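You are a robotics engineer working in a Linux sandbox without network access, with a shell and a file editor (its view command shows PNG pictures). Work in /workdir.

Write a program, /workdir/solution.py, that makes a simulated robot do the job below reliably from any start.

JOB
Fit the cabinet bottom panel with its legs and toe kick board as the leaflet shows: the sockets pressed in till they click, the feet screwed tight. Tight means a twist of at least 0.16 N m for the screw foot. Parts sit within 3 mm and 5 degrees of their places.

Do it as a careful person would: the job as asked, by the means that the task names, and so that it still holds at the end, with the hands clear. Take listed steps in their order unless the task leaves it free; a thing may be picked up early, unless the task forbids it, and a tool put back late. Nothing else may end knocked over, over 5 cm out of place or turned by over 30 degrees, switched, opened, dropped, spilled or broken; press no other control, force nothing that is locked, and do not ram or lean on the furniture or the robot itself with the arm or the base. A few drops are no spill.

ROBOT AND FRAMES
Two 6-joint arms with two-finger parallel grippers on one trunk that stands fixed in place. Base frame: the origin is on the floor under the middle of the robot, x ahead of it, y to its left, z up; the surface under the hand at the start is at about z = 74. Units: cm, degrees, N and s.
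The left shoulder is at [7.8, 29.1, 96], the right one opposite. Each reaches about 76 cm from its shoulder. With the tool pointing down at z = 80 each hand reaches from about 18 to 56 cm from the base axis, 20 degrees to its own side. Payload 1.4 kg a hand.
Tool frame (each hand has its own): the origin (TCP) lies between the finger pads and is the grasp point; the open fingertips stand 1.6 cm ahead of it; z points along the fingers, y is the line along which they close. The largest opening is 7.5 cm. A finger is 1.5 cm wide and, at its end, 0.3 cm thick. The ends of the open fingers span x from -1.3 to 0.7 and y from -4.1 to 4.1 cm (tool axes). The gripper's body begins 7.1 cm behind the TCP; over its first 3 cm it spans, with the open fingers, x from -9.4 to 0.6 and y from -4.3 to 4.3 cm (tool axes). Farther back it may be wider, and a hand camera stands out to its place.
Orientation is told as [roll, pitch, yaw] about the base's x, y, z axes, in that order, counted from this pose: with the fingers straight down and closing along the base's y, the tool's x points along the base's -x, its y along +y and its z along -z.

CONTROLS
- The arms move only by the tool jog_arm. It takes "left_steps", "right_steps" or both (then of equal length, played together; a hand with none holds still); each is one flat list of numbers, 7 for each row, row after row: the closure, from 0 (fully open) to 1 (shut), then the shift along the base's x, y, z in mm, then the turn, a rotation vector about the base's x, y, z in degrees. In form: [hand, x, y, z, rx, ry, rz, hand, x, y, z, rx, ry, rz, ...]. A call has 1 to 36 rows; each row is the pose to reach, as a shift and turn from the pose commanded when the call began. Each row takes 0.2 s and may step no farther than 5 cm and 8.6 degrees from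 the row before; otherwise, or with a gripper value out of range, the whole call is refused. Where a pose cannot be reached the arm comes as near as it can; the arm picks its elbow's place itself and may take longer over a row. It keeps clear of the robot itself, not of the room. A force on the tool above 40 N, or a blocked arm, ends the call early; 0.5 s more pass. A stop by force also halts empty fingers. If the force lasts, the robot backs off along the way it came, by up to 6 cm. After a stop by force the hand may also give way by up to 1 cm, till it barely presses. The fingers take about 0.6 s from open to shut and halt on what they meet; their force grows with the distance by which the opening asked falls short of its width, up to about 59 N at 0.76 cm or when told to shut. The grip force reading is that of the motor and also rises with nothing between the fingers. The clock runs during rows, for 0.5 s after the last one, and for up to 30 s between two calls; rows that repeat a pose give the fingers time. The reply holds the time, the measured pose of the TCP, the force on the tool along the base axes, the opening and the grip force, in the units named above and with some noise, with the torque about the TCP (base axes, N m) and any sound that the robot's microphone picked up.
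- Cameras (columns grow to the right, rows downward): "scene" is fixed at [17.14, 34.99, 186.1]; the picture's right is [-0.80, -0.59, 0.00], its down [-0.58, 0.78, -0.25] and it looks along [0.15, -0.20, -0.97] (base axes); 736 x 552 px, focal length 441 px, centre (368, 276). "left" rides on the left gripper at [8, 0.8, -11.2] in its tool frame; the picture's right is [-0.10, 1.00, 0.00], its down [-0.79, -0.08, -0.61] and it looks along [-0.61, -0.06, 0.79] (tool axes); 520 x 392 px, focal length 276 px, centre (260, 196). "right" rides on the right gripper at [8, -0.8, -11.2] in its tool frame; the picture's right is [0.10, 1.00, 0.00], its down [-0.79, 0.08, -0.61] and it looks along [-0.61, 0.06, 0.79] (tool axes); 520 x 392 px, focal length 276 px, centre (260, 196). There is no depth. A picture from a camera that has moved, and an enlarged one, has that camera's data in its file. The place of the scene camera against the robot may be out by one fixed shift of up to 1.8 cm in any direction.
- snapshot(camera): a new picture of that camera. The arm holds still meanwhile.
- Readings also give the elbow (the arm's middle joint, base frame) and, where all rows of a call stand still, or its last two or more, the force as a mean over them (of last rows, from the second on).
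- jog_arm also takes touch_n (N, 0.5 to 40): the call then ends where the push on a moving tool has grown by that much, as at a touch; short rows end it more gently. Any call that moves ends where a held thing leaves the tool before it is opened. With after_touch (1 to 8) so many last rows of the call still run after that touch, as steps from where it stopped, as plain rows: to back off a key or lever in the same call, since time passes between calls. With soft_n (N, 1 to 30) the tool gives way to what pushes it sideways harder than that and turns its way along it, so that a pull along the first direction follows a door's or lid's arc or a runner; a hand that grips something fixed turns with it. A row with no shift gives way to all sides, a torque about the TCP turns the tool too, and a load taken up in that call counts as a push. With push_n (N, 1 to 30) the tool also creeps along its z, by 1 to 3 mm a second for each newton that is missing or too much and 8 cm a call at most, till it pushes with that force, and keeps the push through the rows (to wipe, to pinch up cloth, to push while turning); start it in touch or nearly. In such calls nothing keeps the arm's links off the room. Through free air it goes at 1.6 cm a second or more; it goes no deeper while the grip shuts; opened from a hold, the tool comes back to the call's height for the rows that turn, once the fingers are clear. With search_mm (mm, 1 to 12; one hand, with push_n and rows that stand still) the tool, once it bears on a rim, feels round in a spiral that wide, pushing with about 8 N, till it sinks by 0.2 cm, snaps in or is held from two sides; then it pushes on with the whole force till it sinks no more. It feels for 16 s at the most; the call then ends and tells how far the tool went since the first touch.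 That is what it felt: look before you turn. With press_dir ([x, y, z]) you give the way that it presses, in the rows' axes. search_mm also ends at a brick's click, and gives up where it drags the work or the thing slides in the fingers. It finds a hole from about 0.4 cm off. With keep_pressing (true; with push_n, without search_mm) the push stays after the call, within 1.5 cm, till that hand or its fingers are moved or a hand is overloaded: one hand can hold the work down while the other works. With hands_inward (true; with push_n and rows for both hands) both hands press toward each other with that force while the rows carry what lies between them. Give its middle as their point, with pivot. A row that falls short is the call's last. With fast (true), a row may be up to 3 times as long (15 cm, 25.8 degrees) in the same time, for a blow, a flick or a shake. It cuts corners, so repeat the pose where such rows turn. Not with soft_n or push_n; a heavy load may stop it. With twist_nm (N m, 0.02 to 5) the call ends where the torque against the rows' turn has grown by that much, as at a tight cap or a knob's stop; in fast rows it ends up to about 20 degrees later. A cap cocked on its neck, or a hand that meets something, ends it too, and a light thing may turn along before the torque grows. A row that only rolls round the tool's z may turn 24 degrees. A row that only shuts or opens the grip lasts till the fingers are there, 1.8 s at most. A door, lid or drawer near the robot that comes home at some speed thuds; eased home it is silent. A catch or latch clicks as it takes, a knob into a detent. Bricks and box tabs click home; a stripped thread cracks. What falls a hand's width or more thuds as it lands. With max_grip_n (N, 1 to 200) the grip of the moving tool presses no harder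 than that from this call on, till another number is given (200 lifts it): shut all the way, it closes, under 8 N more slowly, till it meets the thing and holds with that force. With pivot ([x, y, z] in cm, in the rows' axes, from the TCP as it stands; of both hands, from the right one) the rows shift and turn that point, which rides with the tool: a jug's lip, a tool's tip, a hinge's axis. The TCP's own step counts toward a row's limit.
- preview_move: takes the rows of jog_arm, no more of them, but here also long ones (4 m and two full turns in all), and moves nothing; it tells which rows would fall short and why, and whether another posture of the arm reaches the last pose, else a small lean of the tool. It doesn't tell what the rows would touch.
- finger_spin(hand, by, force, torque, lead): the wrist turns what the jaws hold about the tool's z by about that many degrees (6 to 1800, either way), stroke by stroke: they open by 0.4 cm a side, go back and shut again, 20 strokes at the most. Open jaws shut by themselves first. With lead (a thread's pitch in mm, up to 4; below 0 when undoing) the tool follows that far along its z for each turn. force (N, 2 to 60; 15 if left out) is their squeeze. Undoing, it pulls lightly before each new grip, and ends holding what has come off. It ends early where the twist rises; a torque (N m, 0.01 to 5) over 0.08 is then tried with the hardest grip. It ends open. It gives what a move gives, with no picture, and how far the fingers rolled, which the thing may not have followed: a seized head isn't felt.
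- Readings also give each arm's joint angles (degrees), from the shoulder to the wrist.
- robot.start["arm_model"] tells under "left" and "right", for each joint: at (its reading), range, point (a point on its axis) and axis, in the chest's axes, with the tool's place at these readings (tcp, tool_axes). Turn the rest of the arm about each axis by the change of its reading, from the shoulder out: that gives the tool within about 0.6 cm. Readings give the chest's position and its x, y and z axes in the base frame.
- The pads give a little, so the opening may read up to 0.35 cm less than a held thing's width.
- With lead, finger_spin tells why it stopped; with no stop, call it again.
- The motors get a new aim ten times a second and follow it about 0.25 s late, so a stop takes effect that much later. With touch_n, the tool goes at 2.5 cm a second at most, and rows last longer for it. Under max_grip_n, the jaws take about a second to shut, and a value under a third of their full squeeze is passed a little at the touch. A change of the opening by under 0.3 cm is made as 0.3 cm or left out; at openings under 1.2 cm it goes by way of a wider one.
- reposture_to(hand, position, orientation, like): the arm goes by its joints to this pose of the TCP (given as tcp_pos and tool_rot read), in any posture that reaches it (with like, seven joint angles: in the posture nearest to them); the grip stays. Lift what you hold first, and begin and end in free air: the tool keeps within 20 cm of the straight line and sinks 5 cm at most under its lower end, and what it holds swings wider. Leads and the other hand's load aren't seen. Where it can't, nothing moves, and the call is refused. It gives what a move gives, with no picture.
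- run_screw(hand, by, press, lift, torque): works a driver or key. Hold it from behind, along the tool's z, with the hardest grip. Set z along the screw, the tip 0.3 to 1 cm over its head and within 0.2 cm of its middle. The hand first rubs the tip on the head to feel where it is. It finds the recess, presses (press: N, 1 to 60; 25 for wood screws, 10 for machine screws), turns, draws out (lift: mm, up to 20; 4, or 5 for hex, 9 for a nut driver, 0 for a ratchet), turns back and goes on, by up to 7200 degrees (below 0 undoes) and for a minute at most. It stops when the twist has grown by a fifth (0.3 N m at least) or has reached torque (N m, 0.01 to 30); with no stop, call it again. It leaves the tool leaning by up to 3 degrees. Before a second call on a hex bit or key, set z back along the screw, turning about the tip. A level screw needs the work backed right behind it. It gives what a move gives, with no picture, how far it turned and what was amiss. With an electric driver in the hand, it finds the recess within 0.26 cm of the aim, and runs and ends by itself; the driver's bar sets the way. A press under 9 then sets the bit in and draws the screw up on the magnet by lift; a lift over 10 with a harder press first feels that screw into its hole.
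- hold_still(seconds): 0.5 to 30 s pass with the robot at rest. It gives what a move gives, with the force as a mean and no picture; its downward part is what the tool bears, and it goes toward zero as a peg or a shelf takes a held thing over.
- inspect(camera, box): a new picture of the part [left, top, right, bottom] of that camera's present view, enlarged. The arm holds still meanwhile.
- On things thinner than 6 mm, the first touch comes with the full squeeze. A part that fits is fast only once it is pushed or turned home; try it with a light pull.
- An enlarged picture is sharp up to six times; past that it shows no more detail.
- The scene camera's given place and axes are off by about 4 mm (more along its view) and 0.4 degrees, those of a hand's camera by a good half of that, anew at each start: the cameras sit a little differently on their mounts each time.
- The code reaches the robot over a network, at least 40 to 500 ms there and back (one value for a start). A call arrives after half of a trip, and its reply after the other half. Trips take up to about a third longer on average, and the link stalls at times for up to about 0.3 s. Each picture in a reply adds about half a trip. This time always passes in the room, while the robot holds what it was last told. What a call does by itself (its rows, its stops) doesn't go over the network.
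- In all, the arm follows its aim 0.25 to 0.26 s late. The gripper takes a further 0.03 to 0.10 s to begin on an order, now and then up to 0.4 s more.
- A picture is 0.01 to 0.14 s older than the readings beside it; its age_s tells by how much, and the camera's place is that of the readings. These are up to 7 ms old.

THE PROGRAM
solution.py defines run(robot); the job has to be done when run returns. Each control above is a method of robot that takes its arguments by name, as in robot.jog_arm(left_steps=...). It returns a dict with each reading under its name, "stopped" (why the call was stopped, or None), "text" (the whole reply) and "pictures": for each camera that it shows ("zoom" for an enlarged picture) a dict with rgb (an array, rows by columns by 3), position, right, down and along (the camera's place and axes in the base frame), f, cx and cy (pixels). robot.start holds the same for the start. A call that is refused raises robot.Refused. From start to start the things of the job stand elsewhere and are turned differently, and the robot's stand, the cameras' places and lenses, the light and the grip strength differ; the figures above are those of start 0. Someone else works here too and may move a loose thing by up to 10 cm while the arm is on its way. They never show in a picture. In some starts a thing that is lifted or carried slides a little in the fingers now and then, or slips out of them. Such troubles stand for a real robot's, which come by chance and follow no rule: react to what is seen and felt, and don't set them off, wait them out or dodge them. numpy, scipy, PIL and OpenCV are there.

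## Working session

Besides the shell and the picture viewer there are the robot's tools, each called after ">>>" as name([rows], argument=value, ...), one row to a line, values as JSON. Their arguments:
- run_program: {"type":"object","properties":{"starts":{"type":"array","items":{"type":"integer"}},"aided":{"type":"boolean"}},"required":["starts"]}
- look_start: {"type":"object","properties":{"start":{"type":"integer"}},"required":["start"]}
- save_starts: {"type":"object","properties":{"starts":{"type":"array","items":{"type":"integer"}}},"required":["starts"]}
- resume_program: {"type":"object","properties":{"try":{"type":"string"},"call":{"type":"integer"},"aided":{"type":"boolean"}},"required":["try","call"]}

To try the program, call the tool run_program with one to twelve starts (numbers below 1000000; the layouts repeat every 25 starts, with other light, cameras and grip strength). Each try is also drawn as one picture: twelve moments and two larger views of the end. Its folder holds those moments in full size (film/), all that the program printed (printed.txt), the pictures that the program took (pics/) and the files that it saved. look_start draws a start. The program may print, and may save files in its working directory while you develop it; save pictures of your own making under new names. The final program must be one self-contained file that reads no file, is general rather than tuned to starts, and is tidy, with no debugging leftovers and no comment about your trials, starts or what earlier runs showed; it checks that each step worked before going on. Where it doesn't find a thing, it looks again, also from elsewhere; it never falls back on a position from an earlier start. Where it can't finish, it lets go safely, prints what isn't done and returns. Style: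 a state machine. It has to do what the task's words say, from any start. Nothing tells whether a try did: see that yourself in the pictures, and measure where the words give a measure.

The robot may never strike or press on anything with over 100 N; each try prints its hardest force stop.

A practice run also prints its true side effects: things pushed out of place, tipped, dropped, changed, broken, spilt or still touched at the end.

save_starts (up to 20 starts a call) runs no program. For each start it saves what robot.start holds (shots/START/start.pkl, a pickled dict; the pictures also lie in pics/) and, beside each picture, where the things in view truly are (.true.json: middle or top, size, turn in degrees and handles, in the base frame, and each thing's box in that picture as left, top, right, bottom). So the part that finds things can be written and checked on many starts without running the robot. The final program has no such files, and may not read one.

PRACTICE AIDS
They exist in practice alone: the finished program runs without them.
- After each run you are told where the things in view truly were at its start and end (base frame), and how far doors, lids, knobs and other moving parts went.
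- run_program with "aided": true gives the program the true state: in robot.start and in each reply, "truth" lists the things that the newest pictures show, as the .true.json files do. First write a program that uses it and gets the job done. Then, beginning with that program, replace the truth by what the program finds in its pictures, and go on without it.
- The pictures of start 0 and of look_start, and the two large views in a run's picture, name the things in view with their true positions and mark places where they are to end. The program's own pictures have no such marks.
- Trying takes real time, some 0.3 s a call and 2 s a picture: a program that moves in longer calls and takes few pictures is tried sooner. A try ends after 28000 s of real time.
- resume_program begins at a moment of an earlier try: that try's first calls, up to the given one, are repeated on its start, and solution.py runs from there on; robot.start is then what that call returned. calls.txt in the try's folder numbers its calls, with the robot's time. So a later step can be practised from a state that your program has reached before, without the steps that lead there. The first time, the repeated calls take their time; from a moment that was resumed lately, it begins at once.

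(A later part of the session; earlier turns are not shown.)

>>> run_program(starts=[3,4,5,7,8,9,10,11], aided=true)

```text
start 3: the program ran to its end; ended at 1502 s after 666 calls; force stops 0; side effects: lg foot1 is still touched; picture: runs/024_start3/film.png
truly, at the start (base frame, cm): plinth leg middle [61.3, -6.7, 77.8], turned -5.0 degrees; plinth leg middle [27.2, -19.5, 77.8], turned 73.0 degrees; plinth leg middle [48.1, -32.6, 75.9], turned 42.0 degrees; plinth leg middle [62.2, -33.4, 75.5], turned 38.0 degrees; kick clip middle [36.5, 40.2, 74.8], turned -39.0 degrees; kick clip middle [34.3, 26.5, 74.8], turned 15.0 degrees; toe kick board middle [45.6, -47.2, 78.8], turned -14.0 degrees; leg socket middle [47.1, 36.1, 76.6], turned -88.0 degrees; screw foot middle [29.5, -5.7, 75.6], turned -96.0 degrees; leg socket middle [57.9, 45.3, 75.8], turned -100.0 degrees; screw foot middle [31.1, -33.1, 75.6], turned -154.0 degrees; leg socket middle [45.5, 47.9, 75.8], turned 100.0 degrees; screw foot middle [41.1, -17.2, 75.8], turned -90.0 degrees; leg socket middle [65.7, 39.0, 75.8], turned -70.0 degrees; screw foot middle [41.1, -25.2, 75.8], turned -90.0 degrees; leg holder middle [45.0, -21.2, 74.9], turned -90.0 degrees
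truly, at the end (base frame, cm): plinth leg middle [49.8, -4.1, 80.6], turned 1.0 degrees; plinth leg middle [49.4, 16.9, 80.6], turned 91.0 degrees; plinth leg middle [40.5, 7.8, 79.6], turned 33.0 degrees; plinth leg middle [38.0, -4.2, 80.6], turned 1.0 degrees; kick clip middle [36.4, 16.6, 79.2], turned -88.0 degrees; kick clip middle [36.8, -4.1, 79.2], turned -89.0 degrees; toe kick board middle [45.6, -47.2, 78.8], turned -14.0 degrees; leg socket middle [49.8, -4.1, 76.6], turned -89.0 degrees; screw foot middle [37.1, 17.4, 87.2], turned -57.0 degrees; leg socket middle [37.6, 16.7, 76.6], turned -89.0 degrees; screw foot middle [40.5, 7.8, 84.7], turned -81.0 degrees; leg socket middle [49.4, 16.9, 76.6], turned 91.0 degrees; screw foot middle [49.4, 16.9, 85.7], turned -86.0 degrees; leg socket middle [38.0, -4.2, 76.6], turned -89.0 degrees; screw foot middle [49.8, -4.1, 85.7], turned -147.0 degrees; cabinet bottom panel middle [42.5, 6.3, 74.9], turned -89.0 degrees
stopped early

start 4: the program ran to its end; ended at 1502 s after 669 calls; force stops 0; side effects: none; picture: runs/024_start4/film.png
truly, at the start (base frame, cm): plinth leg middle [55.9, 8.9, 77.8], turned 35.0 degrees; plinth leg middle [57.6, 15.2, 77.8], turned -169.0 degrees; plinth leg middle [56.6, 2.6, 77.8], turned -109.0 degrees; plinth leg middle [22.6, 12.5, 77.8], turned 62.0 degrees; kick clip middle [30.3, 53.0, 74.8], turned -49.0 degrees; kick clip middle [33.1, 44.1, 74.8], turned -135.0 degrees; toe kick board middle [38.7, -24.8, 79.4], turned 5.0 degrees; leg socket middle [23.8, 37.1, 75.8], turned -114.0 degrees; screw foot middle [29.9, -4.9, 75.8], turned -89.0 degrees; leg socket middle [58.8, 63.1, 75.8], turned -79.0 degrees; screw foot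 middle [23.1, -10.6, 75.6], turned 96.0 degrees; leg socket middle [36.6, 65.5, 75.8], turned -95.0 degrees; screw foot middle [58.3, -11.6, 75.6], turned -7.0 degrees; leg socket middle [56.8, 28.7, 75.8], turned -75.0 degrees; screw foot middle [37.9, -12.7, 75.8], turned -89.0 degrees; cabinet bottom panel middle [39.9, 20.0, 74.9], turned -90.0 degrees
truly, at the end (base frame, cm): plinth leg middle [34.9, 30.6, 80.6], turned 0.0 degrees; plinth leg middle [46.6, 9.5, 80.6], turned 180.0 degrees; plinth leg middle [34.8, 9.5, 80.6], turned 180.0 degrees; plinth leg middle [46.7, 30.5, 80.6], turned 90.0 degrees; kick clip middle [33.7, 30.6, 79.2], turned -89.0 degrees; toe kick board middle [39.1, -1.8, 80.6], turned 0.0 degrees; leg socket middle [34.9, 30.6, 76.6], turned 90.0 degrees; screw foot middle [46.7, 30.5, 85.7], turned -60.0 degrees; leg socket middle [34.8, 9.6, 76.6], turned -90.0 degrees; screw foot middle [46.6, 9.5, 85.7], turned 128.0 degrees; leg socket middle [46.7, 30.5, 76.6], turned -90.0 degrees; screw foot middle [34.8, 9.5, 85.7], turned -7.0 degrees; leg socket middle [46.6, 9.5, 76.6], turned -90.0 degrees; screw foot middle [34.9, 30.6, 85.7], turned -96.0 degrees; leg holder middle [41.7, -8.6, 74.9], turned -89.0 degrees; cabinet bottom panel middle [39.6, 20.0, 74.9], turned -90.0 degrees
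stopped early

start 5: the program ran to its end; ended at 1585 s after 750 calls; force stops 0; side effects: none; picture: runs/024_start5/film.png
truly, at the start (base frame, cm): plinth leg middle [52.8, -46.0, 77.8], turned 118.0 degrees; plinth leg middle [66.1, -24.5, 77.8], turned 84.0 degrees; plinth leg middle [34.5, -23.5, 77.8], turned -106.0 degrees; plinth leg middle [69.1, -6.7, 77.8], turned 157.0 degrees; kick clip middle [67.7, 19.6, 74.8], turned 139.0 degrees; kick clip middle [34.9, 12.7, 74.8], turned -23.0 degrees; toe kick board middle [58.0, -53.5, 79.4], turned 8.0 degrees; leg socket middle [50.6, 21.2, 76.6], turned -92.0 degrees; screw foot middle [32.5, -29.4, 75.6], turned -4.0 degrees; leg socket middle [50.2, 12.6, 76.6], turned -92.0 degrees; screw foot middle [38.3, -40.2, 75.8], turned -90.0 degrees; leg socket middle [38.9, 24.3, 75.8], turned 95.0 degrees; screw foot middle [34.1, -16.9, 75.6], turned -83.0 degrees; leg socket middle [68.2, 0.4, 75.8], turned 1.0 degrees; screw foot middle [71.2, -38.0, 75.6], turned 87.0 degrees; leg holder middle [50.0, -36.2, 74.9], turned -90.0 degrees
truly, at the end (base frame, cm): plinth leg middle [38.9, -6.1, 77.4], turned -65.0 degrees; plinth leg middle [44.5, 0.9, 80.6], turned 90.0 degrees; plinth leg middle [56.3, 1.0, 80.6], turned -90.0 degrees; plinth leg middle [44.5, -20.2, 80.6], turned 90.0 degrees; kick clip middle [43.3, -20.3, 79.2], turned -90.0 degrees; kick clip middle [43.3, 0.8, 79.2], turned -90.0 degrees; toe kick board middle [51.5, -34.2, 80.6], turned -44.0 degrees; leg socket middle [56.3, 0.9, 76.6], turned -90.0 degrees; screw foot middle [47.6, -28.4, 76.6], turned 144.0 degrees; leg socket middle [56.4, -20.1, 76.6], turned -90.0 degrees; screw foot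 middle [43.6, -4.2, 78.1], turned 145.0 degrees; leg socket middle [44.5, 0.9, 76.6], turned 90.0 degrees; screw foot middle [56.2, 1.0, 85.7], turned -21.0 degrees; leg socket middle [44.6, -20.2, 76.6], turned 90.0 degrees; screw foot middle [71.2, -38.0, 75.6], turned 87.0 degrees; leg holder middle [50.0, -36.2, 74.9], turned -90.0 degrees
stopped early

start 7: the program ran to its end; ended at 1494 s after 824 calls; force stops 1, the hardest at 40 N; side effects: lg foot1 is still touched; picture: runs/024_start7/film.png
truly, at the start (base frame, cm): plinth leg middle [39.6, -25.3, 75.5], turned 93.0 degrees; plinth leg middle [57.2, 8.3, 77.8], turned -27.0 degrees; plinth leg middle [59.4, -25.0, 75.5], turned 45.0 degrees; plinth leg middle [58.1, -4.7, 77.8], turned -142.0 degrees; kick clip middle [22.5, 41.8, 74.8], turned -1.0 degrees; kick clip middle [29.6, 33.7, 74.8], turned -170.0 degrees; toe kick board middle [38.9, -31.8, 79.4], turned 0.0 degrees; leg socket middle [43.0, 55.4, 75.8], turned 126.0 degrees; screw foot middle [24.3, -12.9, 75.7], turned -62.0 degrees; leg socket middle [64.0, 44.3, 75.8], turned -112.0 degrees; screw foot middle [41.9, -42.4, 75.6], turned -111.0 degrees; leg socket middle [58.4, 35.8, 75.8], turned -50.0 degrees; screw foot middle [36.1, -12.2, 75.8], turned -90.0 degrees; leg socket middle [23.7, 19.7, 75.8], turned -136.0 degrees; screw foot middle [36.1, -20.2, 75.8], turned -90.0 degrees; cabinet bottom panel middle [39.9, 10.0, 74.9], turned -90.0 degrees
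truly, at the end (base frame, cm): plinth leg middle [35.0, -0.4, 80.6], turned 180.0 degrees; plinth leg middle [46.9, 20.6, 80.6], turned 0.0 degrees; plinth leg middle [35.1, 20.6, 80.6], turned 180.0 degrees; plinth leg middle [24.4, 7.5, 77.8], turned -120.0 degrees; kick clip middle [33.8, -0.4, 79.2], turned -91.0 degrees; kick clip middle [33.9, 20.7, 79.2], turned -90.0 degrees; toe kick board middle [38.9, -31.8, 79.4], turned 0.0 degrees; leg socket middle [46.9, 20.6, 76.6], turned 90.0 degrees; screw foot middle [45.5, -0.8, 87.1], turned 180.0 degrees; leg socket middle [35.0, -0.4, 76.6], turned -90.0 degrees; screw foot middle [24.4, 7.5, 82.9], turned -21.0 degrees; leg socket middle [35.1, 20.6, 76.6], turned -90.0 degrees; screw foot middle [46.9, 20.6, 85.7], turned -96.0 degrees; leg socket middle [46.9, -0.4, 76.6], turned -90.0 degrees; screw foot middle [56.6, -13.6, 75.6], turned 14.0 degrees; cabinet bottom panel middle [39.8, 10.1, 74.9], turned -90.0 degrees
stopped early

start 8: the program ran to its end; ended at 1326 s after 752 calls; force stops 1, the hardest at 40 N; side effects: lg foot2 is still touched; picture: runs/024_start8/film.png
truly, at the start (base frame, cm): plinth leg middle [66.2, 0.9, 77.8], turned -130.0 degrees; plinth leg middle [29.3, 22.3, 77.8], turned 29.0 degrees; plinth leg middle [59.8, -4.6, 77.8], turned -14.0 degrees; plinth leg middle [63.9, 7.7, 77.8], turned -163.0 degrees; kick clip middle [32.8, 49.1, 74.8], turned -72.0 degrees; kick clip middle [35.2, 63.3, 74.8], turned 81.0 degrees; toe kick board middle [42.7, -23.4, 79.4], turned -9.0 degrees; leg socket middle [55.9, 60.9, 75.8], turned 175.0 degrees; screw foot middle [30.1, -3.4, 75.8], turned -90.0 degrees; leg socket middle [47.0,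 41.3, 76.6], turned -88.0 degrees; screw foot middle [30.2, -11.4, 75.8], turned -90.0 degrees; leg socket middle [54.8, 50.1, 76.6], turned -88.0 degrees; screw foot middle [28.7, 4.3, 75.6], turned -84.0 degrees; leg socket middle [62.5, 30.8, 75.8], turned 136.0 degrees; screw foot middle [38.0, -11.4, 75.8], turned -90.0 degrees; leg holder middle [41.8, -7.4, 74.9], turned -90.0 degrees
truly, at the end (base frame, cm): plinth leg middle [39.7, 9.6, 80.6], turned -91.0 degrees; plinth leg middle [42.0, 20.9, 79.6], turned 1.0 degrees; plinth leg middle [51.5, 9.4, 80.6], turned -1.0 degrees; plinth leg middle [39.9, 30.6, 80.6], turned 179.0 degrees; kick clip middle [38.4, 9.7, 79.2], turned -90.0 degrees; kick clip middle [38.7, 30.6, 79.2], turned -91.0 degrees; toe kick board middle [42.7, -23.4, 79.4], turned -9.0 degrees; leg socket middle [39.6, 9.6, 76.6], turned 89.0 degrees; screw foot middle [42.0, 20.9, 84.7], turned -94.0 degrees; leg socket middle [51.7, 30.4, 76.6], turned -91.0 degrees; screw foot middle [50.4, 30.0, 86.8], turned 60.0 degrees; leg socket middle [51.4, 9.4, 76.6], turned -91.0 degrees; screw foot middle [50.4, 30.0, 80.1], turned 57.0 degrees; leg socket middle [39.9, 30.6, 76.6], turned 89.0 degrees; screw foot middle [38.0, -11.4, 75.8], turned -90.0 degrees; cabinet bottom panel middle [44.5, 20.0, 74.9], turned -91.0 degrees
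stopped early

start 9: the program ran to its end; ended at 1352 s after 734 calls; force stops 1, the hardest at 40 N; side effects: lg foot1 on the floor; lg leg3 on the floor; lg foot4 is still touched; picture: runs/024_start9/film.png
truly, at the start (base frame, cm): plinth leg middle [57.8, -0.4, 77.8], turned 69.0 degrees; plinth leg middle [61.7, -17.7, 77.8], turned -42.0 degrees; plinth leg middle [36.0, -42.7, 77.8], turned -33.0 degrees; plinth leg middle [59.0, -10.2, 77.8], turned 22.0 degrees; kick clip middle [27.7, 41.8, 74.8], turned -104.0 degrees; kick clip middle [23.5, 33.6, 74.8], turned -127.0 degrees; toe kick board middle [37.7, -31.4, 79.4], turned -6.0 degrees; leg socket middle [49.4, 51.1, 75.8], turned 75.0 degrees; screw foot middle [24.5, -4.0, 75.6], turned 4.0 degrees; leg socket middle [22.7, 17.2, 75.8], turned -133.0 degrees; screw foot middle [20.5, -17.4, 75.6], turned 56.0 degrees; leg socket middle [51.2, 40.5, 76.6], turned -94.0 degrees; screw foot middle [36.1, -12.2, 75.8], turned -90.0 degrees; leg socket middle [30.5, 50.9, 75.8], turned -176.0 degrees; screw foot middle [36.1, -20.2, 75.8], turned -90.0 degrees; leg holder middle [40.0, -16.2, 74.9], turned -90.0 degrees
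truly, at the end (base frame, cm): plinth leg middle [46.6, 20.4, 80.6], turned 90.0 degrees; plinth leg middle [34.8, -0.7, 80.6], turned -90.0 degrees; kick clip middle [33.6, -0.6, 79.2], turned -90.0 degrees; kick clip middle [33.5, 20.4, 79.2], turned -90.0 degrees; toe kick board middle [37.7, -31.4, 79.4], turned -6.0 degrees; leg socket middle [46.6, 20.4, 76.6], turned 90.0 degrees; leg socket middle [34.9, -0.7, 76.6], turned -90.0 degrees; screw foot middle [20.5, -17.4, 75.6], turned 56.0 degrees; screw foot middle [46.6, 20.4, 85.7], turned -97.0 degrees; leg socket middle [46.7, -0.6, 76.6], turned 90.0 degrees; screw foot middle [45.0, 0.0, 87.3], turned -63.0 degrees; cabinet bottom panel middle [39.5, 9.8, 74.9], turned -90.0 degrees; leg holder middle [40.0, -16.2, 74.9], turned -90.0 degrees; leaflet middle [75.2, 8.3, 87.3], turned -85.0 degrees; board holder middle [37.5, -32.4, 75.2], turned 174.0 degrees; socket holder middle [46.9, 36.5, 74.9], turned -93.0 degrees
stopped early

start 10: the program ran to its end; ended at 1520 s after 398 calls; force stops 4, the hardest at 40 N; side effects: none; picture: runs/024_start10/film.png
truly, at the start (base frame, cm): plinth leg middle [41.8, -42.7, 77.8], turned -9.0 degrees; plinth leg middle [69.6, -23.7, 77.8], turned 1.0 degrees; plinth leg middle [61.5, 6.4, 77.8], turned 38.0 degrees; plinth leg middle [61.0, -1.4, 77.8], turned 155.0 degrees; kick clip middle [40.2, 54.4, 74.8], turned 154.0 degrees; kick clip middle [30.0, 36.1, 74.8], turned 169.0 degrees; toe kick board middle [51.7, -30.1, 79.4], turned 0.0 degrees; leg socket middle [42.1, 30.4, 75.8], turned 175.0 degrees; screw foot middle [62.4, -11.8, 75.6], turned 85.0 degrees; leg socket middle [50.8, 32.5, 76.6], turned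 -95.0 degrees; leg socket middle [59.5, 40.4, 76.6], turned -95.0 degrees; screw foot middle [39.8, -11.9, 75.8], turned -85.0 degrees; leg socket middle [55.2, 54.1, 75.8], turned 5.0 degrees; screw foot middle [40.5, -19.9, 75.8], turned -85.0 degrees; leg holder middle [44.0, -15.5, 74.9], turned -85.0 degrees; board holder middle [51.7, -31.1, 75.2], turned 180.0 degrees
truly, at the end (base frame, cm): plinth leg middle [51.8, -0.6, 80.6], turned 0.0 degrees; plinth leg middle [61.9, -17.3, 75.5], turned 37.0 degrees; plinth leg middle [52.0, 20.4, 80.6], turned -1.0 degrees; plinth leg middle [40.2, 20.5, 80.6], turned 179.0 degrees; kick clip middle [40.2, 54.4, 74.8], turned 154.0 degrees; kick clip middle [30.0, 36.1, 74.8], turned 169.0 degrees; toe kick board middle [51.7, -30.1, 79.4], turned 0.0 degrees; leg socket middle [51.8, -0.6, 76.6], turned 89.0 degrees; screw foot middle [65.3, -11.1, 75.6], turned 97.0 degrees; leg socket middle [52.0, 20.4, 76.6], turned -91.0 degrees; screw foot middle [28.1, 6.6, 75.6], turned 5.0 degrees; leg socket middle [40.2, 20.5, 76.6], turned -91.0 degrees; screw foot middle [39.8, -11.9, 75.8], turned -85.0 degrees; leg socket middle [40.0, -0.5, 76.6], turned -91.0 degrees; screw foot middle [40.5, -19.9, 75.8], turned -85.0 degrees; leg holder middle [44.0, -15.5, 74.9], turned -85.0 degrees
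stopped early

start 11: the program ran to its end; ended at 1567 s after 766 calls; force stops 0; side effects: lg foot1 is still touched; picture: runs/024_start11/film.png
truly, at the start (base frame, cm): plinth leg middle [23.4, 15.3, 77.8], turned 44.0 degrees; plinth leg middle [32.5, -27.6, 77.8], turned 160.0 degrees; plinth leg middle [60.5, 3.6, 77.8], turned 18.0 degrees; plinth leg middle [59.3, -7.1, 77.8], turned 149.0 degrees; kick clip middle [30.1, 60.0, 74.8], turned 67.0 degrees; kick clip middle [43.1, 62.5, 74.8], turned -85.0 degrees; toe kick board middle [44.1, -20.9, 79.4], turned -2.0 degrees; leg socket middle [30.4, 48.4, 75.8], turned -106.0 degrees; screw foot middle [20.4, -2.0, 75.6], turned -121.0 degrees; leg socket middle [40.9, 41.6, 76.6], turned -87.0 degrees; screw foot middle [23.3, -11.6, 75.6], turned 17.0 degrees; leg socket middle [31.8, 40.0, 75.8], turned 18.0 degrees; screw foot middle [36.1, -2.2, 75.8], turned -90.0 degrees; leg socket middle [67.1, 40.0, 75.8], turned 161.0 degrees; screw foot middle [36.1, -10.2, 75.8], turned -90.0 degrees; leg holder middle [40.0, -6.2, 74.9], turned -90.0 degrees
truly, at the end (base frame, cm): plinth leg middle [42.6, 25.1, 80.6], turned 84.0 degrees; plinth leg middle [40.4, 4.0, 80.7], turned 174.0 degrees; plinth leg middle [30.9, 26.3, 80.6], turned -6.0 degrees; plinth leg middle [22.4, -0.7, 77.1], turned -77.0 degrees; kick clip middle [27.4, 5.4, 79.2], turned -89.0 degrees; kick clip middle [29.7, 26.4, 79.2], turned -97.0 degrees; toe kick board middle [44.1, -20.9, 79.4], turned -2.0 degrees; leg socket middle [40.4, 4.1, 76.7], turned -96.0 degrees; screw foot middle [18.7, -1.9, 80.4], turned -121.0 degrees; leg socket middle [42.6, 25.1, 76.6], turned -96.0 degrees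; screw foot middle [30.9, 26.3, 85.7], turned 39.0 degrees; leg socket middle [30.8, 26.3, 76.6], turned 84.0 degrees; screw foot middle [40.4, 3.9, 85.7], turned -72.0 degrees; leg socket middle [28.7, 5.4, 76.6], turned 84.0 degrees; screw foot middle [42.6, 25.1, 85.7], turned -80.0 degrees; board holder middle [44.0, -22.0, 75.2], turned 178.0 degrees
stopped early
```

```bash
cd /workdir; cat dev/log.py; python dev/log.py 024 | cut -c1-1500
```

```text
import sys,glob,re
# compact view of runs: log.py RUNPREFIX
for f in sorted(sum([glob.glob('/workdir/runs/%s*/out.txt'%a) for a in sys.argv[1:]],[])):
    out=[]; t=0
    for l in open(f):
        m=re.match(r'\[(\d+) (\d+)\] +(.*)',l)
        if not m:
            if 'Error' in l or 'line ' in l: out.append('\n   '+l.strip()[:160])
            continue
        n,t,x=m[1],m[2],m[3]
        if x.startswith('move'):
            w=x.split(); out.append(' | %s%s%s@%s'%(w[1][:2],'L' if ' left ' in x else 'R','' if re.search(r'cost \S+ True',x) else '>',n))
        elif x.startswith('ENTRY'): w=x.split(); out.append(' %s%s'%(w[3],'+' if w[4]=='IN' else '-'))
        elif x.startswith('SETBACK'): out.append(' [%s %s]'%(n,x[8:90]))
        elif x.startswith('== SURVEY'): out.append(' SURVEY@'+n)
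        elif x.startswith('missing') and x!='missing {}': out.append(x[7:])
        elif x.startswith('gone'): out.append(' gone:'+x.split()[1])
        elif x.startswith('tenon'): out.append(' T')
        elif x.startswith('verify') and float(x.split()[1])<.6: out.append(' v'+x.split()[1])
        elif x.startswith('put') and float(x.split()[1])<.6: out.append(' put'+x.split()[1])
        elif x.startswith('stroke'): out.append(' screw'+x.split()[1][0].upper()+x.split()[2])
        elif x.startswith('tighten'): out.append(' t%.2f'%float(x.split()[2]))
        elif x.startswith('route short'): out.append(' short'+x.split()[2])
        elif x.startswith('replanned'): out.append(' replan')
        elif x.startswith('reply') and 'snap' not in x and 'torque grew' not in x: out.append(' {%s %s}'%(n,x[6:110]))
        elif x.startswith('== DONE'): out.append(' DONE')
    print(f.split('/')[-2],'t=%s'%t,''.join(out))
024_start10 t=1520  SURVEY@29 | soL@48 0.35+ | soL@67 0.90- 0.43+ | soL@94 0.43+ | soL@113 0.43+ | leL@132 T | leL@135 0.03+ | leR@152 T | leR@156 -0.02+ | leR@173 T | leR@176 T | leR@179 {186 jog_arm {'stopped': 'stopped in row 9 (right hand): the force on the tool passed its limit at 40 N (the } [186 the right arm was stopped: stopped in row 9 (right hand): the force on the tool pa] {187 jog_arm {'stopped': 'stopped in row 4 (right hand): the force on the tool passed its limit at 40 N (the } [187 the right arm was stopped: stopped in row 4 (right hand): the force on the tool pa] {188 jog_arm {'stopped': 'stopped in row 3 (right hand): the force on the tool passed its limit at 40 N (the } [188 the right arm was stopped: stopped in row 3 (right hand): the force on the tool pa] {190 jog_arm {'stopped': 'stopped in row 5 (right hand): the force on the tool passed its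 limit at 40 N (the } [190 the right arm was stopped: stopped in row 5 (right hand): the force on the tool pa] SURVEY@193 | leR@197 0.05+ | foR>@214 SURVEY@216 | foR>@218 SURVEY@220 | foR>@222 SURVEY@224 | foR>@226 SURVEY@228 | foR>@230 SURVEY@232 | foR>@234 SURVEY@236 | foR>@238 SURVEY@240 | foR>@242 SURVEY@244 | foR>@246 SURVEY@248 | foR>@250 SURVEY@252 | foR>@254 SURVEY@256 | foR>@258 SURVEY@260 | foR>@262 SURVEY@264 | foR>@266 SURVEY@268 | foR>@272 SURVEY@274 | foR>@276 SURVEY@278 | foR>@280 SURVEY@282 | foR>@284 SURVEY@286 | foR>@288 SURVEY@290 | foR>@292 SURVEY@294 | foR>@296 SURVEY@298 | foR>@300 SURVEY@302 |
024_start11 t=1567  SURVEY@30 | soL@49 0.44+ | soL@68 0.33+ | soL@86 0.41+ | soL@105 0.43+ | leL@124 T | leL@127 0.01+ | leR@144 T | leR@148 0.99+ 0.82+ 1.28- 0.81+ 0.62+ 0.63+ [250 the leg does not go home] replan | leL@260 T | leL@263 0.03+ | leL@282 T | leL@285 0.59+ | leR@304 T | leR@309 -0.04+ | clL@328 4.97+ | clL@352 5.97- 5.99- 4.67+ v0.59 | foL@388 | foL@390 1.25+ | foL@407 1.20+ | foL@424 1.24+ | foR@441 1.61- 1.64- 1.62- 1.63- 1.62- 1.60- [505 the foot does not go in] replan [509 the right arm is held back] replan [513 the right arm is held back] SURVEY@516 | foL@547 SURVEY@549 SURVEY@569 | foR@592 SURVEY@596 SURVEY@622 | foR>@645 SURVEY@649 | foL>@665 SURVEY@669 {'foot': 1} SURVEY@706 | foR>@714 SURVEY@718 | foL>@726 SURVEY@730 {'foot': 1}
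024_start3 t=1502  SURVEY@30 | soL@49 0.33+ | soL@68 0.86- 0.92- 0.83- 0.90- 0.85- 0.95- [132 the socket does not go in] replan | soR@142 0.41+ | soL@162 0.47+ | soL@182 0.39+ | leL@201 T | leL@204 0.01+ | leR@221 T | leR@225 0.01+ | leR>@242 [245 the fingers missed the leg] SURVEY@248 | leR>@252 | leL>@267 | leL@284 T | leL@287 -0.00+ | leR>@304 | leL>@319 | leL>@335 | leL@349 T | leL@352 0.02+ | clL@369 4.71+ v0.55 | clL@390 6.01- 6.05- 4.12+ v0.59 | foL@425 1.29+ | foR@442 1.22+ | foR@461 1.51- 1.59- 1.69- 1.53- 1.53- 1.56- [516 the foot does not go in] replan [520 the right arm is held back] replan [524 the right arm is held back] SURVEY@527 {'foot': 1} | foL@574 -0.37- 0.60- -0.41- -0.51- -0.43- -0.46- [624 the foot does not go in] replan {627 jog_arm {'stopped': 'stopped in row 24 (left hand): the held thing left the tool; the commanded pose is } [627 the left arm was stopped: stopped in row 24 (left hand): the held thing left the t] SURVEY@630 | foL@634 0.74- 0.80- 0.70- 0.66- 0.62-
024_start4 t=1501  SURVEY@30 | soL@49 0.44+ | soL@68 0.47+ | soL@87 0.45+ | soL@107 0.38+ | leL@126 T | leL@129 0.01+ | leL@146 T | leL@149 0.02+ | leL@166 T | leL@169 0.40+ | leL@187 T | leL@190 0.36+ | clL@208 4.89+ | clL@230 4.47+ | foL@251 1.24+ | foL@268 1.24+ | foL@285 1.21+ | foR@302 1.26+ | boR>@320 | boR>@322 put0.43 | boL@336 | boL@338 | boL@340 | boL@342 SURVEY@346 | boR>@348 SURVEY@350 gone:leg {'leg holder': 1} | boL@352 | boL@354 SURVEY@356 {'leg holder': 1} | boL@358 | boL@360 SURVEY@362 {'leg holder': 1} | boL@366 | boL@368 SURVEY@370 {'leg holder': 1} | boL@374 | boL@376 SURVEY@378 {'leg holder': 1} | boL@382 | boL@384 SURVEY@386 {'leg holder': 1} | boL@388 | boL@390 SURVEY@392 | boL@396 | boL@398 | boL@400 | boL@402 SURVEY@404 | boL@420 | boL@422 | boL@424 | boL@426 SURVEY@430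 SURVEY@432 | boR@452 | boL@454 | boL@456 | boL@458 SURVEY@462 | boR>@464 SURVEY@466 gone:leg {'leg holder': 1} | boL@468 | boL@470 SURVEY@472 {'leg holder': 1} | boL@474 | boR@476 | boL@478 | boL@480 SURVEY@482 | boL@486 | boL@488 | boL@490 | boL@492 SURVEY@494 | boR>@496 SURVEY@498 gone:leg {'leg holder': 1} | boR@500 | boL@502 SURVEY@504 {'leg holder': 1} | boL@506 | boL@508 SURVEY@510 {'leg holder': 1} | boL@512 | boL@514 SURVEY@516 {'leg holder': 1} | boL@520 | boL@522 SURVEY@524 | boL@528 | boL@530 | boL@532 | boL@534 SURVEY@536 | boL@557 | boL@559 | boL@561 SURVEY@563 SURVEY@565 | boR@585 | boL@587 | boL@589 | boL@591 SURVEY@595 | boR>@597 SURVEY@599 gone:leg {'leg holder': 1} | 
024_start5 t=1584  SURVEY@31 | soL@50 0.36+ | soR@69 0.88- 0.87- 0.37+ | soL@105 0.39+ | soL>@125 | soR@139 0.35+ | boR>@158 | boR>@160 replan put0.51 | leL@179 T | leL@182 0.01+ | leR@200 T | leR@204 -0.03+ | leR@222 T | leR@225 0.01+ v0.58 | leR@244 T | leR@247 0.15+ | clL@264 [269 the fingers missed the clip] SURVEY@272 | clL@276 6.00- 5.92- 4.24+ v0.58 | clL>@315 | clR@329 4.06+ v0.53 | foL@352 1.22+ | foR@371 1.68- 1.50- 1.61- 1.63- 1.56- replan [432 the right arm is held back] replan [436 the right arm is held back] replan [440 the right arm is held back] SURVEY@443 {'foot': 1} | foR@488 -1.97- -1.90- -1.87- -1.87- -0.53- -0.41- [544 the foot does not go in] replan put0.55 | foR@554 -2.03- -1.78- -1.91- -1.93- -1.90- -0.59- [619 the foot does not go in] replan put0.57 | foR@629 -1.78- -1.91- -1.88- -2.01- -1.82- -1.85- [699 the foot does not go in] v0.04 v0.00 v0.01 SURVEY@708 | foL>@712 SURVEY@716 | foR@736 SURVEY@738
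024_start7 t=1494  SURVEY@30 | soL@49 0.41+ | soL@68 0.90- 0.41+ | soL@95 0.94- 0.95- 0.93- 0.96- 0.93- 0.93- [149 the socket does not go in] replan | soL@159 0.42+ | soL@178 0.96- 0.35+ | leL@204 T | leL@207 -0.04+ | leR@224 T | leR@229 -0.11+ | leR>@246 | leL>@260 | leL@277 T | leL@280 0.06+ | leR>@297 | leR>@307 | leL@321 T | leL@326 -0.06+ | clL@343 4.82+ | clL@364 4.07+ v0.47 | foL@384 1.27+ | foR@401 SURVEY@404 | foR@406 1.71- 1.76- 1.68- 1.64- 1.57- 1.66- [465 the foot does not go in] replan {468 jog_arm {'stopped': 'stopped in row 14 (right hand): the force on the tool passed its limit at 40 N (the} [468 the right arm was stopped: stopped in row 14 (right hand): the force on the tool p] replan [472 the right arm is held back] SURVEY@475 | foR@508 -1.73- -1.81- -1.84- -1.73- -1.65- -1.66- [571 the foot does not go in] replan put0.57 | foR@581 -0.58- -1.73- -1.74- -1.88- -0.50- -0.18- [632 the foot does not go in] replan put0.58 | foR@642 -1.79- -1.68- -1.75- -1.75- -0.33- -0.28- [695 the foot does not go in] v0.00 v0.00 v0.01 SURVEY@703 | foR@709 -1.67- -1.70- -1.78- -1.77- -1.77- -1.76- [767 the foot does not go in] replan put0.55 | foR@777 -0.25- -0.59- -1.86- -1.79- -0.39- -0.40- [824 the foot does not go in]
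024_start8 t=1326  SURVEY@31 | soL@50 0.41+ | soL@68 0.42+ | soL@86 0.50+ | soL@105 0.92- 0.40+ | leL@132 T | leL@135 -0.12+ | leR@152 T | leR@156 -0.07+ | leL@174 T | leL@178 0.02+ | leR@195 T | leR@199 0.34+ | clL@217 6.06- 4.75+ | clL@252 6.03- 5.98- 6.06- 6.02- 4.52+ v0.54 | foL@302 1.74- 1.60- 1.65- 1.65- 1.63- 1.68- [357 the foot does not go in] replan {360 jog_arm {'stopped': 'stopped in row 15 (left hand): the force on the tool passed its limit at 40 N (the } [360 the left arm was stopped: stopped in row 15 (left hand): the force on the tool pas] replan [364 the left arm is held back] SURVEY@367 {'foot': 1} | foL@405 -1.33- -1.34- -1.36- -1.11- -1.29- -1.28- [450 the foot does not go in] replan | foL@460 -1.18- -1.44- -1.26- -1.37- -1.34- -1.42- [503 the foot does not go in] replan | foL@513 -1.45- -1.35- -1.29- -1.22- -1.31- -1.40- [556 the foot does not go in] v-0.05 v0.02 v0.18 SURVEY@564 {'foot': 1} | foL@601 -1.16- -1.18- -1.13- -1.13- -1.14- -1.13- [646 the foot does not go in] replan | foL@656 -1.14- -1.05- -1.05- -1.17- -1.12- -1.15- [699 the foot does not go in] replan | foL@709 -1.14- -1.11- -1.07- -1.09- -1.07- -1.08- [752 the foot does not go in]
024_start9 t=1352  SURVEY@30 | soL@49 0.38+ | soL@68 0.38+ | soL@86 0.42+ | soL@105 0.29+ | leL@124 T | leL@127 0.06+ | leR@144 T | leR@148 -0.05+ | leR@165 T | leR@168 -0.07+ | leR@185 T | leR@188 -0.05+ | clL@205 4.66+ | clL@228 [232 the fingers missed the clip] SURVEY@235 | clL@239 5.99- 4.31+ | foL@269 1.23+ | foR@286 1.60- 1.67- 1.63- 1.63- 1.68- 1.59- [355 the foot does not go in] replan {358 jog_arm {'stopped': 'stopped in row 12 (right hand): the force on the tool passed its limit at 40 N (the} [358 the right arm was stopped: stopped in row 12 (right hand): the force on the tool p] replan [362 the right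 arm is held back] SURVEY@365 {'foot': 1} | foR@412 -0.43- -0.44- -1.86- -0.69- -0.36- -0.27- [454 the foot does not go in] replan {459 jog_arm {'heard': 'thud, thud'}} {460 jog_arm {'heard': 'thud'}} put0.55 | foL@464 -0.62- -0.55- -0.66- -0.38- -0.71- -0.50- [514 the foot does not go in] replan put0.48 SURVEY@524 {'foot': 1} | foR@571 -1.95- -0.51- -0.44- -0.26- -0.46- -0.58- [618 the foot does not go in] replan | foL@628 -0.31- -0.49- -0.36- -0.33- -0.53- -0.40- [678 the foot does not go in] replan put0.52 | foL@688 -0.35- -0.34- -0.42- -0.45- -0.56- -0.40- [734 the foot does not go in]
```

```bash
cd /workdir && cat dev/seg.sh; W=190 dev/seg.sh 024_start9 269 362 "inhand\|panel \[\|dips\|==" | cut -c1-190 | head -120
```

```text
#!/bin/bash
# seg.sh RUN FROM TO [grep -v pattern]
awk -v a=$2 -v b=$3 '/^\[[0-9]+ [0-9]+\]/{n=substr($1,2)+0} n>=a && n<=b' /workdir/runs/$1/out.txt | grep -v "${4:-cand\|  W }" | sed 's/  */ /g; s/\[ /[/g; s/ \]/]/g; s/; the commanded pose.*//' | cut -c1-${W:-170}
[269 462] move foot [36.45 -13.29 76.03] lean 0 True left (4.7, (-0.15, 0.9), 2.55, 1.8) tilt 15 cost 0.6 True [46.55 18.68 82.8]
[271 466] seen [-0.7 -0.1 0.03 0.01 0.17 -0.] 0.83 1.00 0.92 TRUE [36.1, -12.2, 75.8] yaw -90.0 tilt 0
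[273 470] grasp [0.11 0.05 0.13 -0.01 0.1 0.13] 4.64 [0.18 -0.02 0.16 -0.16 0.08 0.11]
[274 471] lifted [-0.07 0.01 -0.13 0.11 0.11 -0.04] F -0.0
[276 475] arrived [-0.03 0. -0.38 0.48 0.34 0.28] [2] [14.83 27.66 84.65 53.48 83.58 -28.88]
[277 475] mouth [0.09 0.14 0.] [0.14 -0.07 -0.05 -1.59 -0.34 -0.02] 0.83 0.98 0.60
[279 476] mouth [0.09 0.13 0.] [0.18 -0.16 -0.03 -2.13 -0.65 0.02] 0.74 0.81 0.54
[280 478] work -> [-0.48 0.55 1.47 0.27 0.35 0.09] F 3.8 4.64
[281 484] work -> [0.01 0.16 1.31 -0.34 -0.13 0.28] F 0.3 4.64
[282 485] press 1.01 5 -> [-0.04 0.05 1.23 -0.08 -0.02 -0.1] F 5.0 4.64
[282 485] ENTRY foot 0 1.23 IN 
[283 486] press 1.23 0 -> [-0.05 0.09 1.29 -0.19 0.12 -0.03] F -0.0 4.64
[286 489] move foot [24.81 -5.09 75.81] lean 0 False right (4.7, (-0.15, 0.9), 2.55, 1.8) tilt 23 cost 0.7 True [46.9 -1.85 82.8]
[290 499] seen [0.02 -0.24 0.21 0.23 0.29 -0.] 0.73 1.00 0.90 TRUE [24.5, -4.0, 75.6] yaw 4.0 tilt 0
[292 503] grasp [-0.11 -0.04 -0.03 -0.14 0.07 0.02] 4.62 [-0.06 0.07 -0.07 0.15 -0.14 0.04]
[293 504] lifted [-0.03 -0.09 -0.04 0.05 -0.04 -0.12] F 0.0
[295 508] arrived [-0.06 0.18 0.18 0.37 0.09 0.5] [2] [33.94 41.87 61.78 57.18 86.9 5.25]
[296 508] mouth [0.09 -0. 0.] [0.08 0.01 -0.01 0.08 0.06 -0.] 0.83 1.00 0.64
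[298 509] mouth [0.11 0.19 0.] [0.12 0.24 -0.03 0.36 -0.02 -0.] 0.75 0.86 0.60
[299 511] work -> [0.22 0.31 1.1 -0.46 0.58 0.11] F 3.1 4.62
[300 517] work -> [0.6 0.36 1.59 0.07 -0.59 -0.13] F 2.7 4.62
[301 522] work -> [0.43 0.38 1.5 0.92 -0.56 -0.05] F 1.4 4.62
[302 523] press 1.20 5 -> [0.53 0.42 1.6 0.41 -0.37 -0.19] F 5.6 4.62
[302 523] ENTRY foot 0 1.60 OUT 
[303 525] press 2.90 0 -> [0.53 0.4 2.47 0.01 0.26 -0.19] F -0.2 4.62
[304 525] mouth [0.29 0.3 0.] [0.3 0.37 0.01 0.57 -0.09 -0.] 0.77 0.85 0.61
[306 526] mouth [0.2 0.03 0.] [0.22 0.14 0. 0.82 -0.14 -0.] 0.68 0.87 0.60
[308 528] mouth [0.14 0.1 0.] [0.13 0.05 0. -0.35 0.09 -0.] 0.67 0.87 0.60
[310 531] work -> [0.74 0.36 1.13 -0.1 -0.36 -0.1] F 3.1 4.62
[312 540] work -> [0.59 0.27 1.6 0.77 -1.35 -0.01] F 2.7 4.62
[313 541] press 1.30 5 -> [0.81 0.17 1.67 0.11 -0.52 -0.27] F 5.4 4.62
[313 541] ENTRY foot 1 1.67 OUT 
[314 544] press 2.90 0 -> [0.8 0.15 2.43 -0.2 0.13 -0.13] F -0.2 4.62
[315 544] mouth [0.28 0.13 0.] [0.16 0.09 0. -0.24 0.93 -0.] 0.75 0.85 0.60
[317 545] mouth [0.28 0.33 0.] [0.26 0.31 0.01 -0.18 0.12 -0.] 0.73 0.85 0.59
[319 546] mouth [0.19 0.1 0.] [0.16 0.07 0. -0.16 0.22 -0.] 0.72 0.85 0.60
[321 549] work -> [0.57 0.21 1.11 0.24 0.15 0.07] F 3.2 4.62
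[322 555] work -> [0.48 0.26 1.6 0.62 -0.13 -0.07] F 3.0 4.62
[323 559] work -> [0.42 0.28 1.56 0.28 -0.89 -0.31] F 1.7 4.62
[324 560] press 1.26 5 -> [0.51 0.27 1.63 0.24 -0.4 -0.03] F 5.6 4.62
[324 560] ENTRY foot 2 1.63 OUT 
[325 562] press 2.90 0 -> [0.42 0.32 2.33 -0.11 0.35 -0.1] F -0.6 4.62
[326 562] mouth [0.3 0.33 0.] [0.28 0.32 -0. -0.09 0.14 -0.] 0.77 0.82 0.59
[328 564] mouth [0.28 0.31 0.] [0.23 0.29 0. -0.15 0.38 -0.] 0.72 0.85 0.60
[330 565] mouth [0.22 0.08 0.] [0.18 0.1 0. 0.17 0.34 -0.] 0.69 0.85 0.61
[332 568] work -> [0.63 0.33 1.12 0.23 0.19 0.1] F 2.5 4.62
[334 578] work -> [0.38 0.4 1.57 0.89 -0.38 0.1] F 1.3 4.62
[335 579] press 1.27 5 -> [0.44 0.42 1.63 0.39 -0.05 0.] F 5.1 4.62
[335 579] ENTRY foot 3 1.63 OUT 
[336 581] press 2.90 0 -> [0.44 0.47 2.49 0.01 0.34 0.07] F -0.6 4.62
[337 581] mouth [0.3 0.16 0.] [0.24 0.12 0.01 -0.25 0.43 -0.] 0.73 0.85 0.60
[339 583] mouth [0.05 -0.02 0.] [0.27 0.14 -0.01 1.16 -1.71 -0.] 0.75 0.82 0.59
[340 585] work -> [0.28 -0.01 1.35 -0.1 0.8 0.18] F 3.7 4.62
[341 591] work -> [0.3 0.08 1.61 0.36 0.18 -0.09] F 3.3 4.62
[342 595] work -> [0.19 0.15 1.59 0.34 -0.53 -0.13] F 2.5 4.62
[343 596] press 1.29 5 -> [0.24 0.19 1.68 0.38 -0.38 -0.1] F 5.8 4.62
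[343 596] ENTRY foot 4 1.68 OUT 
[344 598] press 2.90 0 -> [0.22 0.16 2.37 -0.18 0.31 0.07] F -0.6 4.62
[345 598] mouth [0.24 0.37 0.] [0.16 0.27 0.02 -0.81 0.59 0.] 0.70 0.82 0.60
[347 600] mouth [-0.05 0.19 0.] [-0.04 0.32 0. 0.92 -0.06 -0.] 0.59 0.89 0.58
[349 602] mouth [-0.14 0.16 0.] [-0.07 0.31 0. 1.12 -0.48 -0.] 0.62 0.88 0.58
[351 605] work -> [0.43 0.39 2.61 0.32 -0.54 0.01] F 7.0 4.62
[353 614] work -> [-0.07 -0.29 1.46 -0.67 0.4 -0.01] F 1.7 4.62
[354 616] press 1.16 5 -> [-0.07 -0.29 1.59 -0.21 -0.42 0.19] F 5.4 4.62
[354 616] ENTRY foot 5 1.59 OUT 
[355 618] press 2.90 0 -> [-0.17 -0.35 2.54 -0.36 0.56 0.12] F -0.8 4.62
[355 618] SETBACK the foot does not go in
[357 620] replanned False [36.77 8.44 75.8]
[358 630] reply jog_arm {'stopped': 'stopped in row 12 (right hand): the force on the tool passed its limit at 40 N (the readings are from after the stop)
[358 630] SETBACK the right arm was stopped: stopped in row 12 (right hand): the force on the tool passed its limit at 40 N (the readings are from after the stop)
[360 632] replanned False [36.77 8.44 75.8]
[361 642] resync right True [0.17 1.85 1.42 -1.35 0.4 -0.36]
[362 642] SETBACK the right arm is held back
```

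```bash
cd /workdir && python dev/log.py 022 | cut -c1-1300; W=150 dev/seg.sh 024_start3 68 132 "panel \[\|dips\|==" | head -64
```

```text
022_start0 t=1552  SURVEY@30 | soL@49 0.54+ | soL@67 0.55+ | soL@84 SURVEY@86 | soL@88 0.48+ | soL@106 0.55+ | leR@123 T | leR@127 T | leR@130 0.14+ | leR@149 -0.21+ | leR@165 T | leR@168 1.75- 0.08+ | leR>@193 | leL>@207 | leL@224 T | leL@227 -0.08+ | clL@243 4.78+ | clR@265 4.24+ | foL@289 1.05+ screwL210.0 t0.09 t0.18 t0.27 t0.29 t0.34 | foR@379 -0.06+ v0.15 v0.12 v0.13 SURVEY@401 | foR@403 SURVEY@405 | foR@411 | foR@413 [417 the fingers missed the foot] SURVEY@420 | foR@436 1.34+ screwL135.0 t0.29 t0.40 t0.59 | foR>@528 | foL@544 | foL@547 1.20+ screwL210.0 t0.17 t0.28 t0.26 t0.35 SURVEY@636
022_start1 t=1357  SURVEY@30 | soL@49 0.48+ | soL@67 1.20- 0.57+ | soL@94 0.46+ | soL@112 0.45+ | leL@129 T | leL@132 0.01+ | leR@148 T | leR@152 0.12+ | leR@171 T | leR@174 0.29+ | leL@191 T | leL@196 -0.14+ | clL@214 4.52+ | clL@233 3.83+ v0.30 v0.48 | foL@255 1.10+ screwL165.0 t0.27 t0.32 t0.42 | foR@334 [341 the fingers missed the foot] SURVEY@344 | foR@346 1.28+ screwR127.5 t0.14 t0.22 t0.30 t0.31 t0.31 t0.31 t0.31 t0.32 t0.31 t0.34 | foR@445 1.47+ screwL210.0 t0.14 t0.18 t0.29 t0.24 t0.27 t0.30 t0.30 t0.35 | foR@540 1.24+ screwR225.0 t0.10 t0.12 t0.34 | boR>@623 | boR>@626 | boR>@628 put0.48 SURVEY@642 | boR@644 -0.00+ DONE
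022_start2 t=1512  SURVEY@30 | soL@49 0.88- 0.81+ {72 jog_arm {'stopped': 'stopped in row 4 (left hand): the arm was blocked; the commanded pose is now the me} {73 jog_arm {'stopped': 'stopped in row 8 (left hand): the arm was blocked; the commanded pose is now the me} 0.75+ {85 jog_arm {'stopped': 'stopped in row 3 (left hand): the arm was blocked; the commanded pose is now the me} {86 jog_arm {'stopped': 'stopped in row 8 (left hand): the arm was blocked; the commanded pose is now the me} 0.76+ {98 jog_arm {'stopped': 'stopped in row 3 (left hand): the arm was blocked; the commanded pose is now the me} {99 jog_arm {'stopped': 'stopped in row 8 (left hand): the arm was blocked; the commanded pose is now the me} 0.78+ {111 jog_arm {'stopped': 'stopped in row 3 (left hand): the arm was blocked; the commanded pose is now the me} {112 jog_arm {'stopped': 'stopped in row 8 (left hand): the arm was blocked; the commanded pose is now the me} 0.81+ {124 jog_arm {'stopped': 'stopped in row 1 (left hand): the arm was blocked; the commanded pose is now the me} {125 jog_arm {'stopped': 'stopped in row 8 (left hand): the arm was blocked; the commanded pose is now the me} [126 the socket does not go home] | soL@136 0.86- 0.78+ {158 jog_arm {'stopped': 'stopped in row 1 (left hand): the arm wa
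022_start6 t=1476  SURVEY@29 | soL@48 0.50+ | soL@66 0.47+ | soL@86 0.43+ | soL@103 0.45+ | leL>@121 [126 the leg does not come free] | leL>@136 | leL@150 T | leL@153 -0.09+ | leR@170 | leL@170 T | leL@173 0.03+ | leL@189 0.06+ | leR@205 T | leR@209 0.01+ | clL@225 4.81+ | clL@248 4.04+ v0.59 | foL@270 0.94+ screwL135.0 t0.30 t0.39 | foR@360 1.37+ screwL127.5 t0.33 | foL@456 1.01+ screwL217.5 t0.27 t0.36 | foL@538 1.02+ screwL172.5 t0.12 t0.13 t0.23 t0.30 t0.28 t0.29 t0.36 | boR@642 [649 the board does not come free] | boR@659 [664 the board does not come free] | boR@674 | boR@676 | boR@678 | boR@680 {687 jog_arm {'stopped': 'stopped in row 7 (right hand): the held thing left the tool; the commanded pose is } [687 the right arm was stopped: stopped in row 7 (right hand): the held thing left the ] SURVEY@690 | boR@694 -0.02+ DONE
[68 145] move socket [45.58 36.5 76.52] lean 0 True left (3.9, (-0.15, 0.9), 2.6, 2.0) tilt 30 cost 1.0 True [50.3 -5.2 74.8]
[70 150] seen [0.3 -0.02 -0.02 0. -0.27 -0.06] 0.97 1.00 0.95 TRUE [47.1, 36.1, 76.6] yaw -88.0 tilt 0
[72 154] grasp [-0.05 0.02 0.05 -0.01 -0.29 -0.12] 3.81 [0.01 -0. 0.05 -0.12 -0.14 -0.01]
[73 156] lifted [-0.08 -0.04 -0.08 0.02 0.32 0.04] F -0.1
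[74 156] inhand [0.18 -0.1 0.08 0.2 -0.26 -0.21] tight 0.96 0.68 0.90 loose 0.96 
[75 161] arrived [-0. -0.03 0.4 -0.22 -0.45 -0.11] [2] [37.47 56.8 56.63 35.61 85.23 -11.84]
[76 161] inhand [-0.06 -0.09 -0.03 -0.2 0.25 -0.19] tight 0.97 0.61 0.95 loose 0.97 
[78 164] inhand [-0.01 0.04 0.03 0.08 -0. 0.14] tight 0.97 0.64 0.77 loose 0.96 
[79 167] work -> [0.33 -0.31 0.88 0.16 0.34 -0.3] F 10.2 3.81
[80 174] work -> [0.15 -0.18 0.87 -0.22 -0.52 -0.25] F 2.3 3.81
[81 176] press 0.57 11 -> [0.2 -0.37 0.86 -0.43 -0.5 -0.46] F 12.0 3.81
[81 176] ENTRY socket 0 0.86 OUT 
[82 178] press 2.20 0 -> [-0.18 -0.01 0.51 0.79 1.07 -0.34] F -3.0 3.81
[83 178] inhand [-0.07 0.04 0.07 -0.24 0.46 -0.64] tight 0.87 0.21 0.60 loose 0.92 
[85 181] inhand [0.05 -0.06 -0.12 0.03 -0.3 0.61] tight 0.88 0.68 0.68 loose 0.87 
[87 184] inhand [0.03 0. 0.03 0.09 -0.05 0.12] tight 0.86 0.68 0.71 loose 0.87 
[88 187] work -> [0.24 -0.46 0.83 0.34 0.24 -0.39] F 9.4 3.81
[90 197] work -> [0.15 -0.21 0.88 -0.21 -0.42 -0.19] F 1.9 3.81
[91 199] press 0.58 11 -> [0.17 -0.51 0.92 -0.31 -0.53 -0.49] F 11.4 3.81
[91 199] ENTRY socket 1 0.92 OUT 
[92 201] press 2.20 0 -> [-0.18 -0.18 1.3 0.98 1.1 -0.38] F -2.2 3.81
[93 201] inhand [0.15 -0.01 0.19 -0.18 -0.3 0.23] tight 0.95 0.67 0.75 loose 0.96 
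[95 204] inhand [-0.17 0.01 -0.19 0.17 0.22 -0.08] tight 0.89 0.68 0.69 loose 0.88 
[97 206] inhand [0.04 -0.01 0.01 -0.03 -0.05 -0.2] tight 0.92 0.68 0.75 loose 0.92 
[98 210] work -> [0.18 -0.51 0.81 0.1 0.24 -0.63] F 10.0 3.81
[100 220] work -> [0.1 -0.15 0.88 -0.14 0.07 -0.11] F 1.0 3.81
[101 222] press 0.58 11 -> [0.11 -0.43 0.83 -0.3 -0.32 -0.42] F 10.8 3.81
[101 222] ENTRY socket 2 0.83 OUT 
[102 224] press 2.20 0 -> [-0.33 -0.17 1.12 0.91 1. -0.51] F -2.0 3.81
[103 224] inhand [0.14 0.03 0.15 -0.21 -0.23 0.44] tight 0.91 0.67 0.73 loose 0.91 
[105 227] inhand [-0.2 0.01 -0.15 0.17 0.33 0.01] tight 0.88 0.68 0.71 loose 0.86 
[107 229] inhand [0.01 -0.04 0.01 -0.05 -0.06 -0.31] tight 0.87 0.68 0.74 loose 0.87 
[108 233] work -> [0.27 -0.43 0.83 0.37 0.33 -0.33] F 9.0 3.81
[110 243] work -> [0.1 -0.14 0.86 -0.36 -0.13 -0.19] F 2.0 3.81
[111 245] press 0.56 11 -> [0.14 -0.4 0.9 -0.48 -0.38 -0.14] F 11.5 3.81
[111 245] ENTRY socket 3 0.90 OUT 
[112 247] press 2.20 0 -> [-0.2 -0.23 1.26 0.52 0.89 -0.37] F -1.7 3.81
[113 247] inhand [0.2 0. 0.14 -0.07 -0.2 0.22] tight 0.91 0.67 0.74 loose 0.91 
[115 250] inhand [-0.26 0.01 -0.13 -0.06 0.21 0.02] tight 0.81 0.69 0.69 loose 0.81 
[117 252] inhand [0.05 -0.02 -0.03 0.19 -0.06 -0.19] tight 0.95 0.69 0.77 loose 0.95 
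[118 256] work -> [0.28 -0.31 0.84 0.05 -0.16 -0.12] F 11.8 3.81
[120 266] work -> [-0.16 0.02 0.86 -0.13 0.42 0.52] F 2.8 3.81
[121 268] press 0.56 11 -> [-0.12 -0.17 0.85 -0.42 -0.3 0.63] F 11.5 3.81
[121 268] ENTRY socket 4 0.85 OUT 
[122 271] press 2.20 0 -> [-0.51 -0.02 1.66 0.45 0.71 -0.] F -0.0 3.81
[123 271] inhand [0.28 0.03 0.22 -0.24 -0.2 0.45] tight 0.95 0.67 0.78 loose 0.95 
[125 273] inhand [-0.27 0.01 -0.21 0.36 0.25 -0.09] tight 0.88 0.68 0.70 loose 0.88 
[127 276] inhand [0.02 -0.01 -0.02 -0.15 0.12 -0.41] tight 0.88 0.68 0.75 loose 0.88 
[128 279] work -> [-0.09 0.29 1.23 -0.41 0.34 -0.2] F 10.1 3.81
[130 289] work -> [-0.26 -0. 0.63 -0.1 0.5 -0.34] F 2.3 3.81
[131 291] press 0.33 11 -> [-0.18 -0.26 0.95 -0.73 0.19 -0.15] F 11.1 3.81
[131 291] ENTRY socket 5 0.95 OUT 
[132 294] press 2.20 0 -> [-0.23 -0.21 1.87 0.3 0.19 0.07] F -0.4 3.81
[132 294] SETBACK the socket does not go in
```

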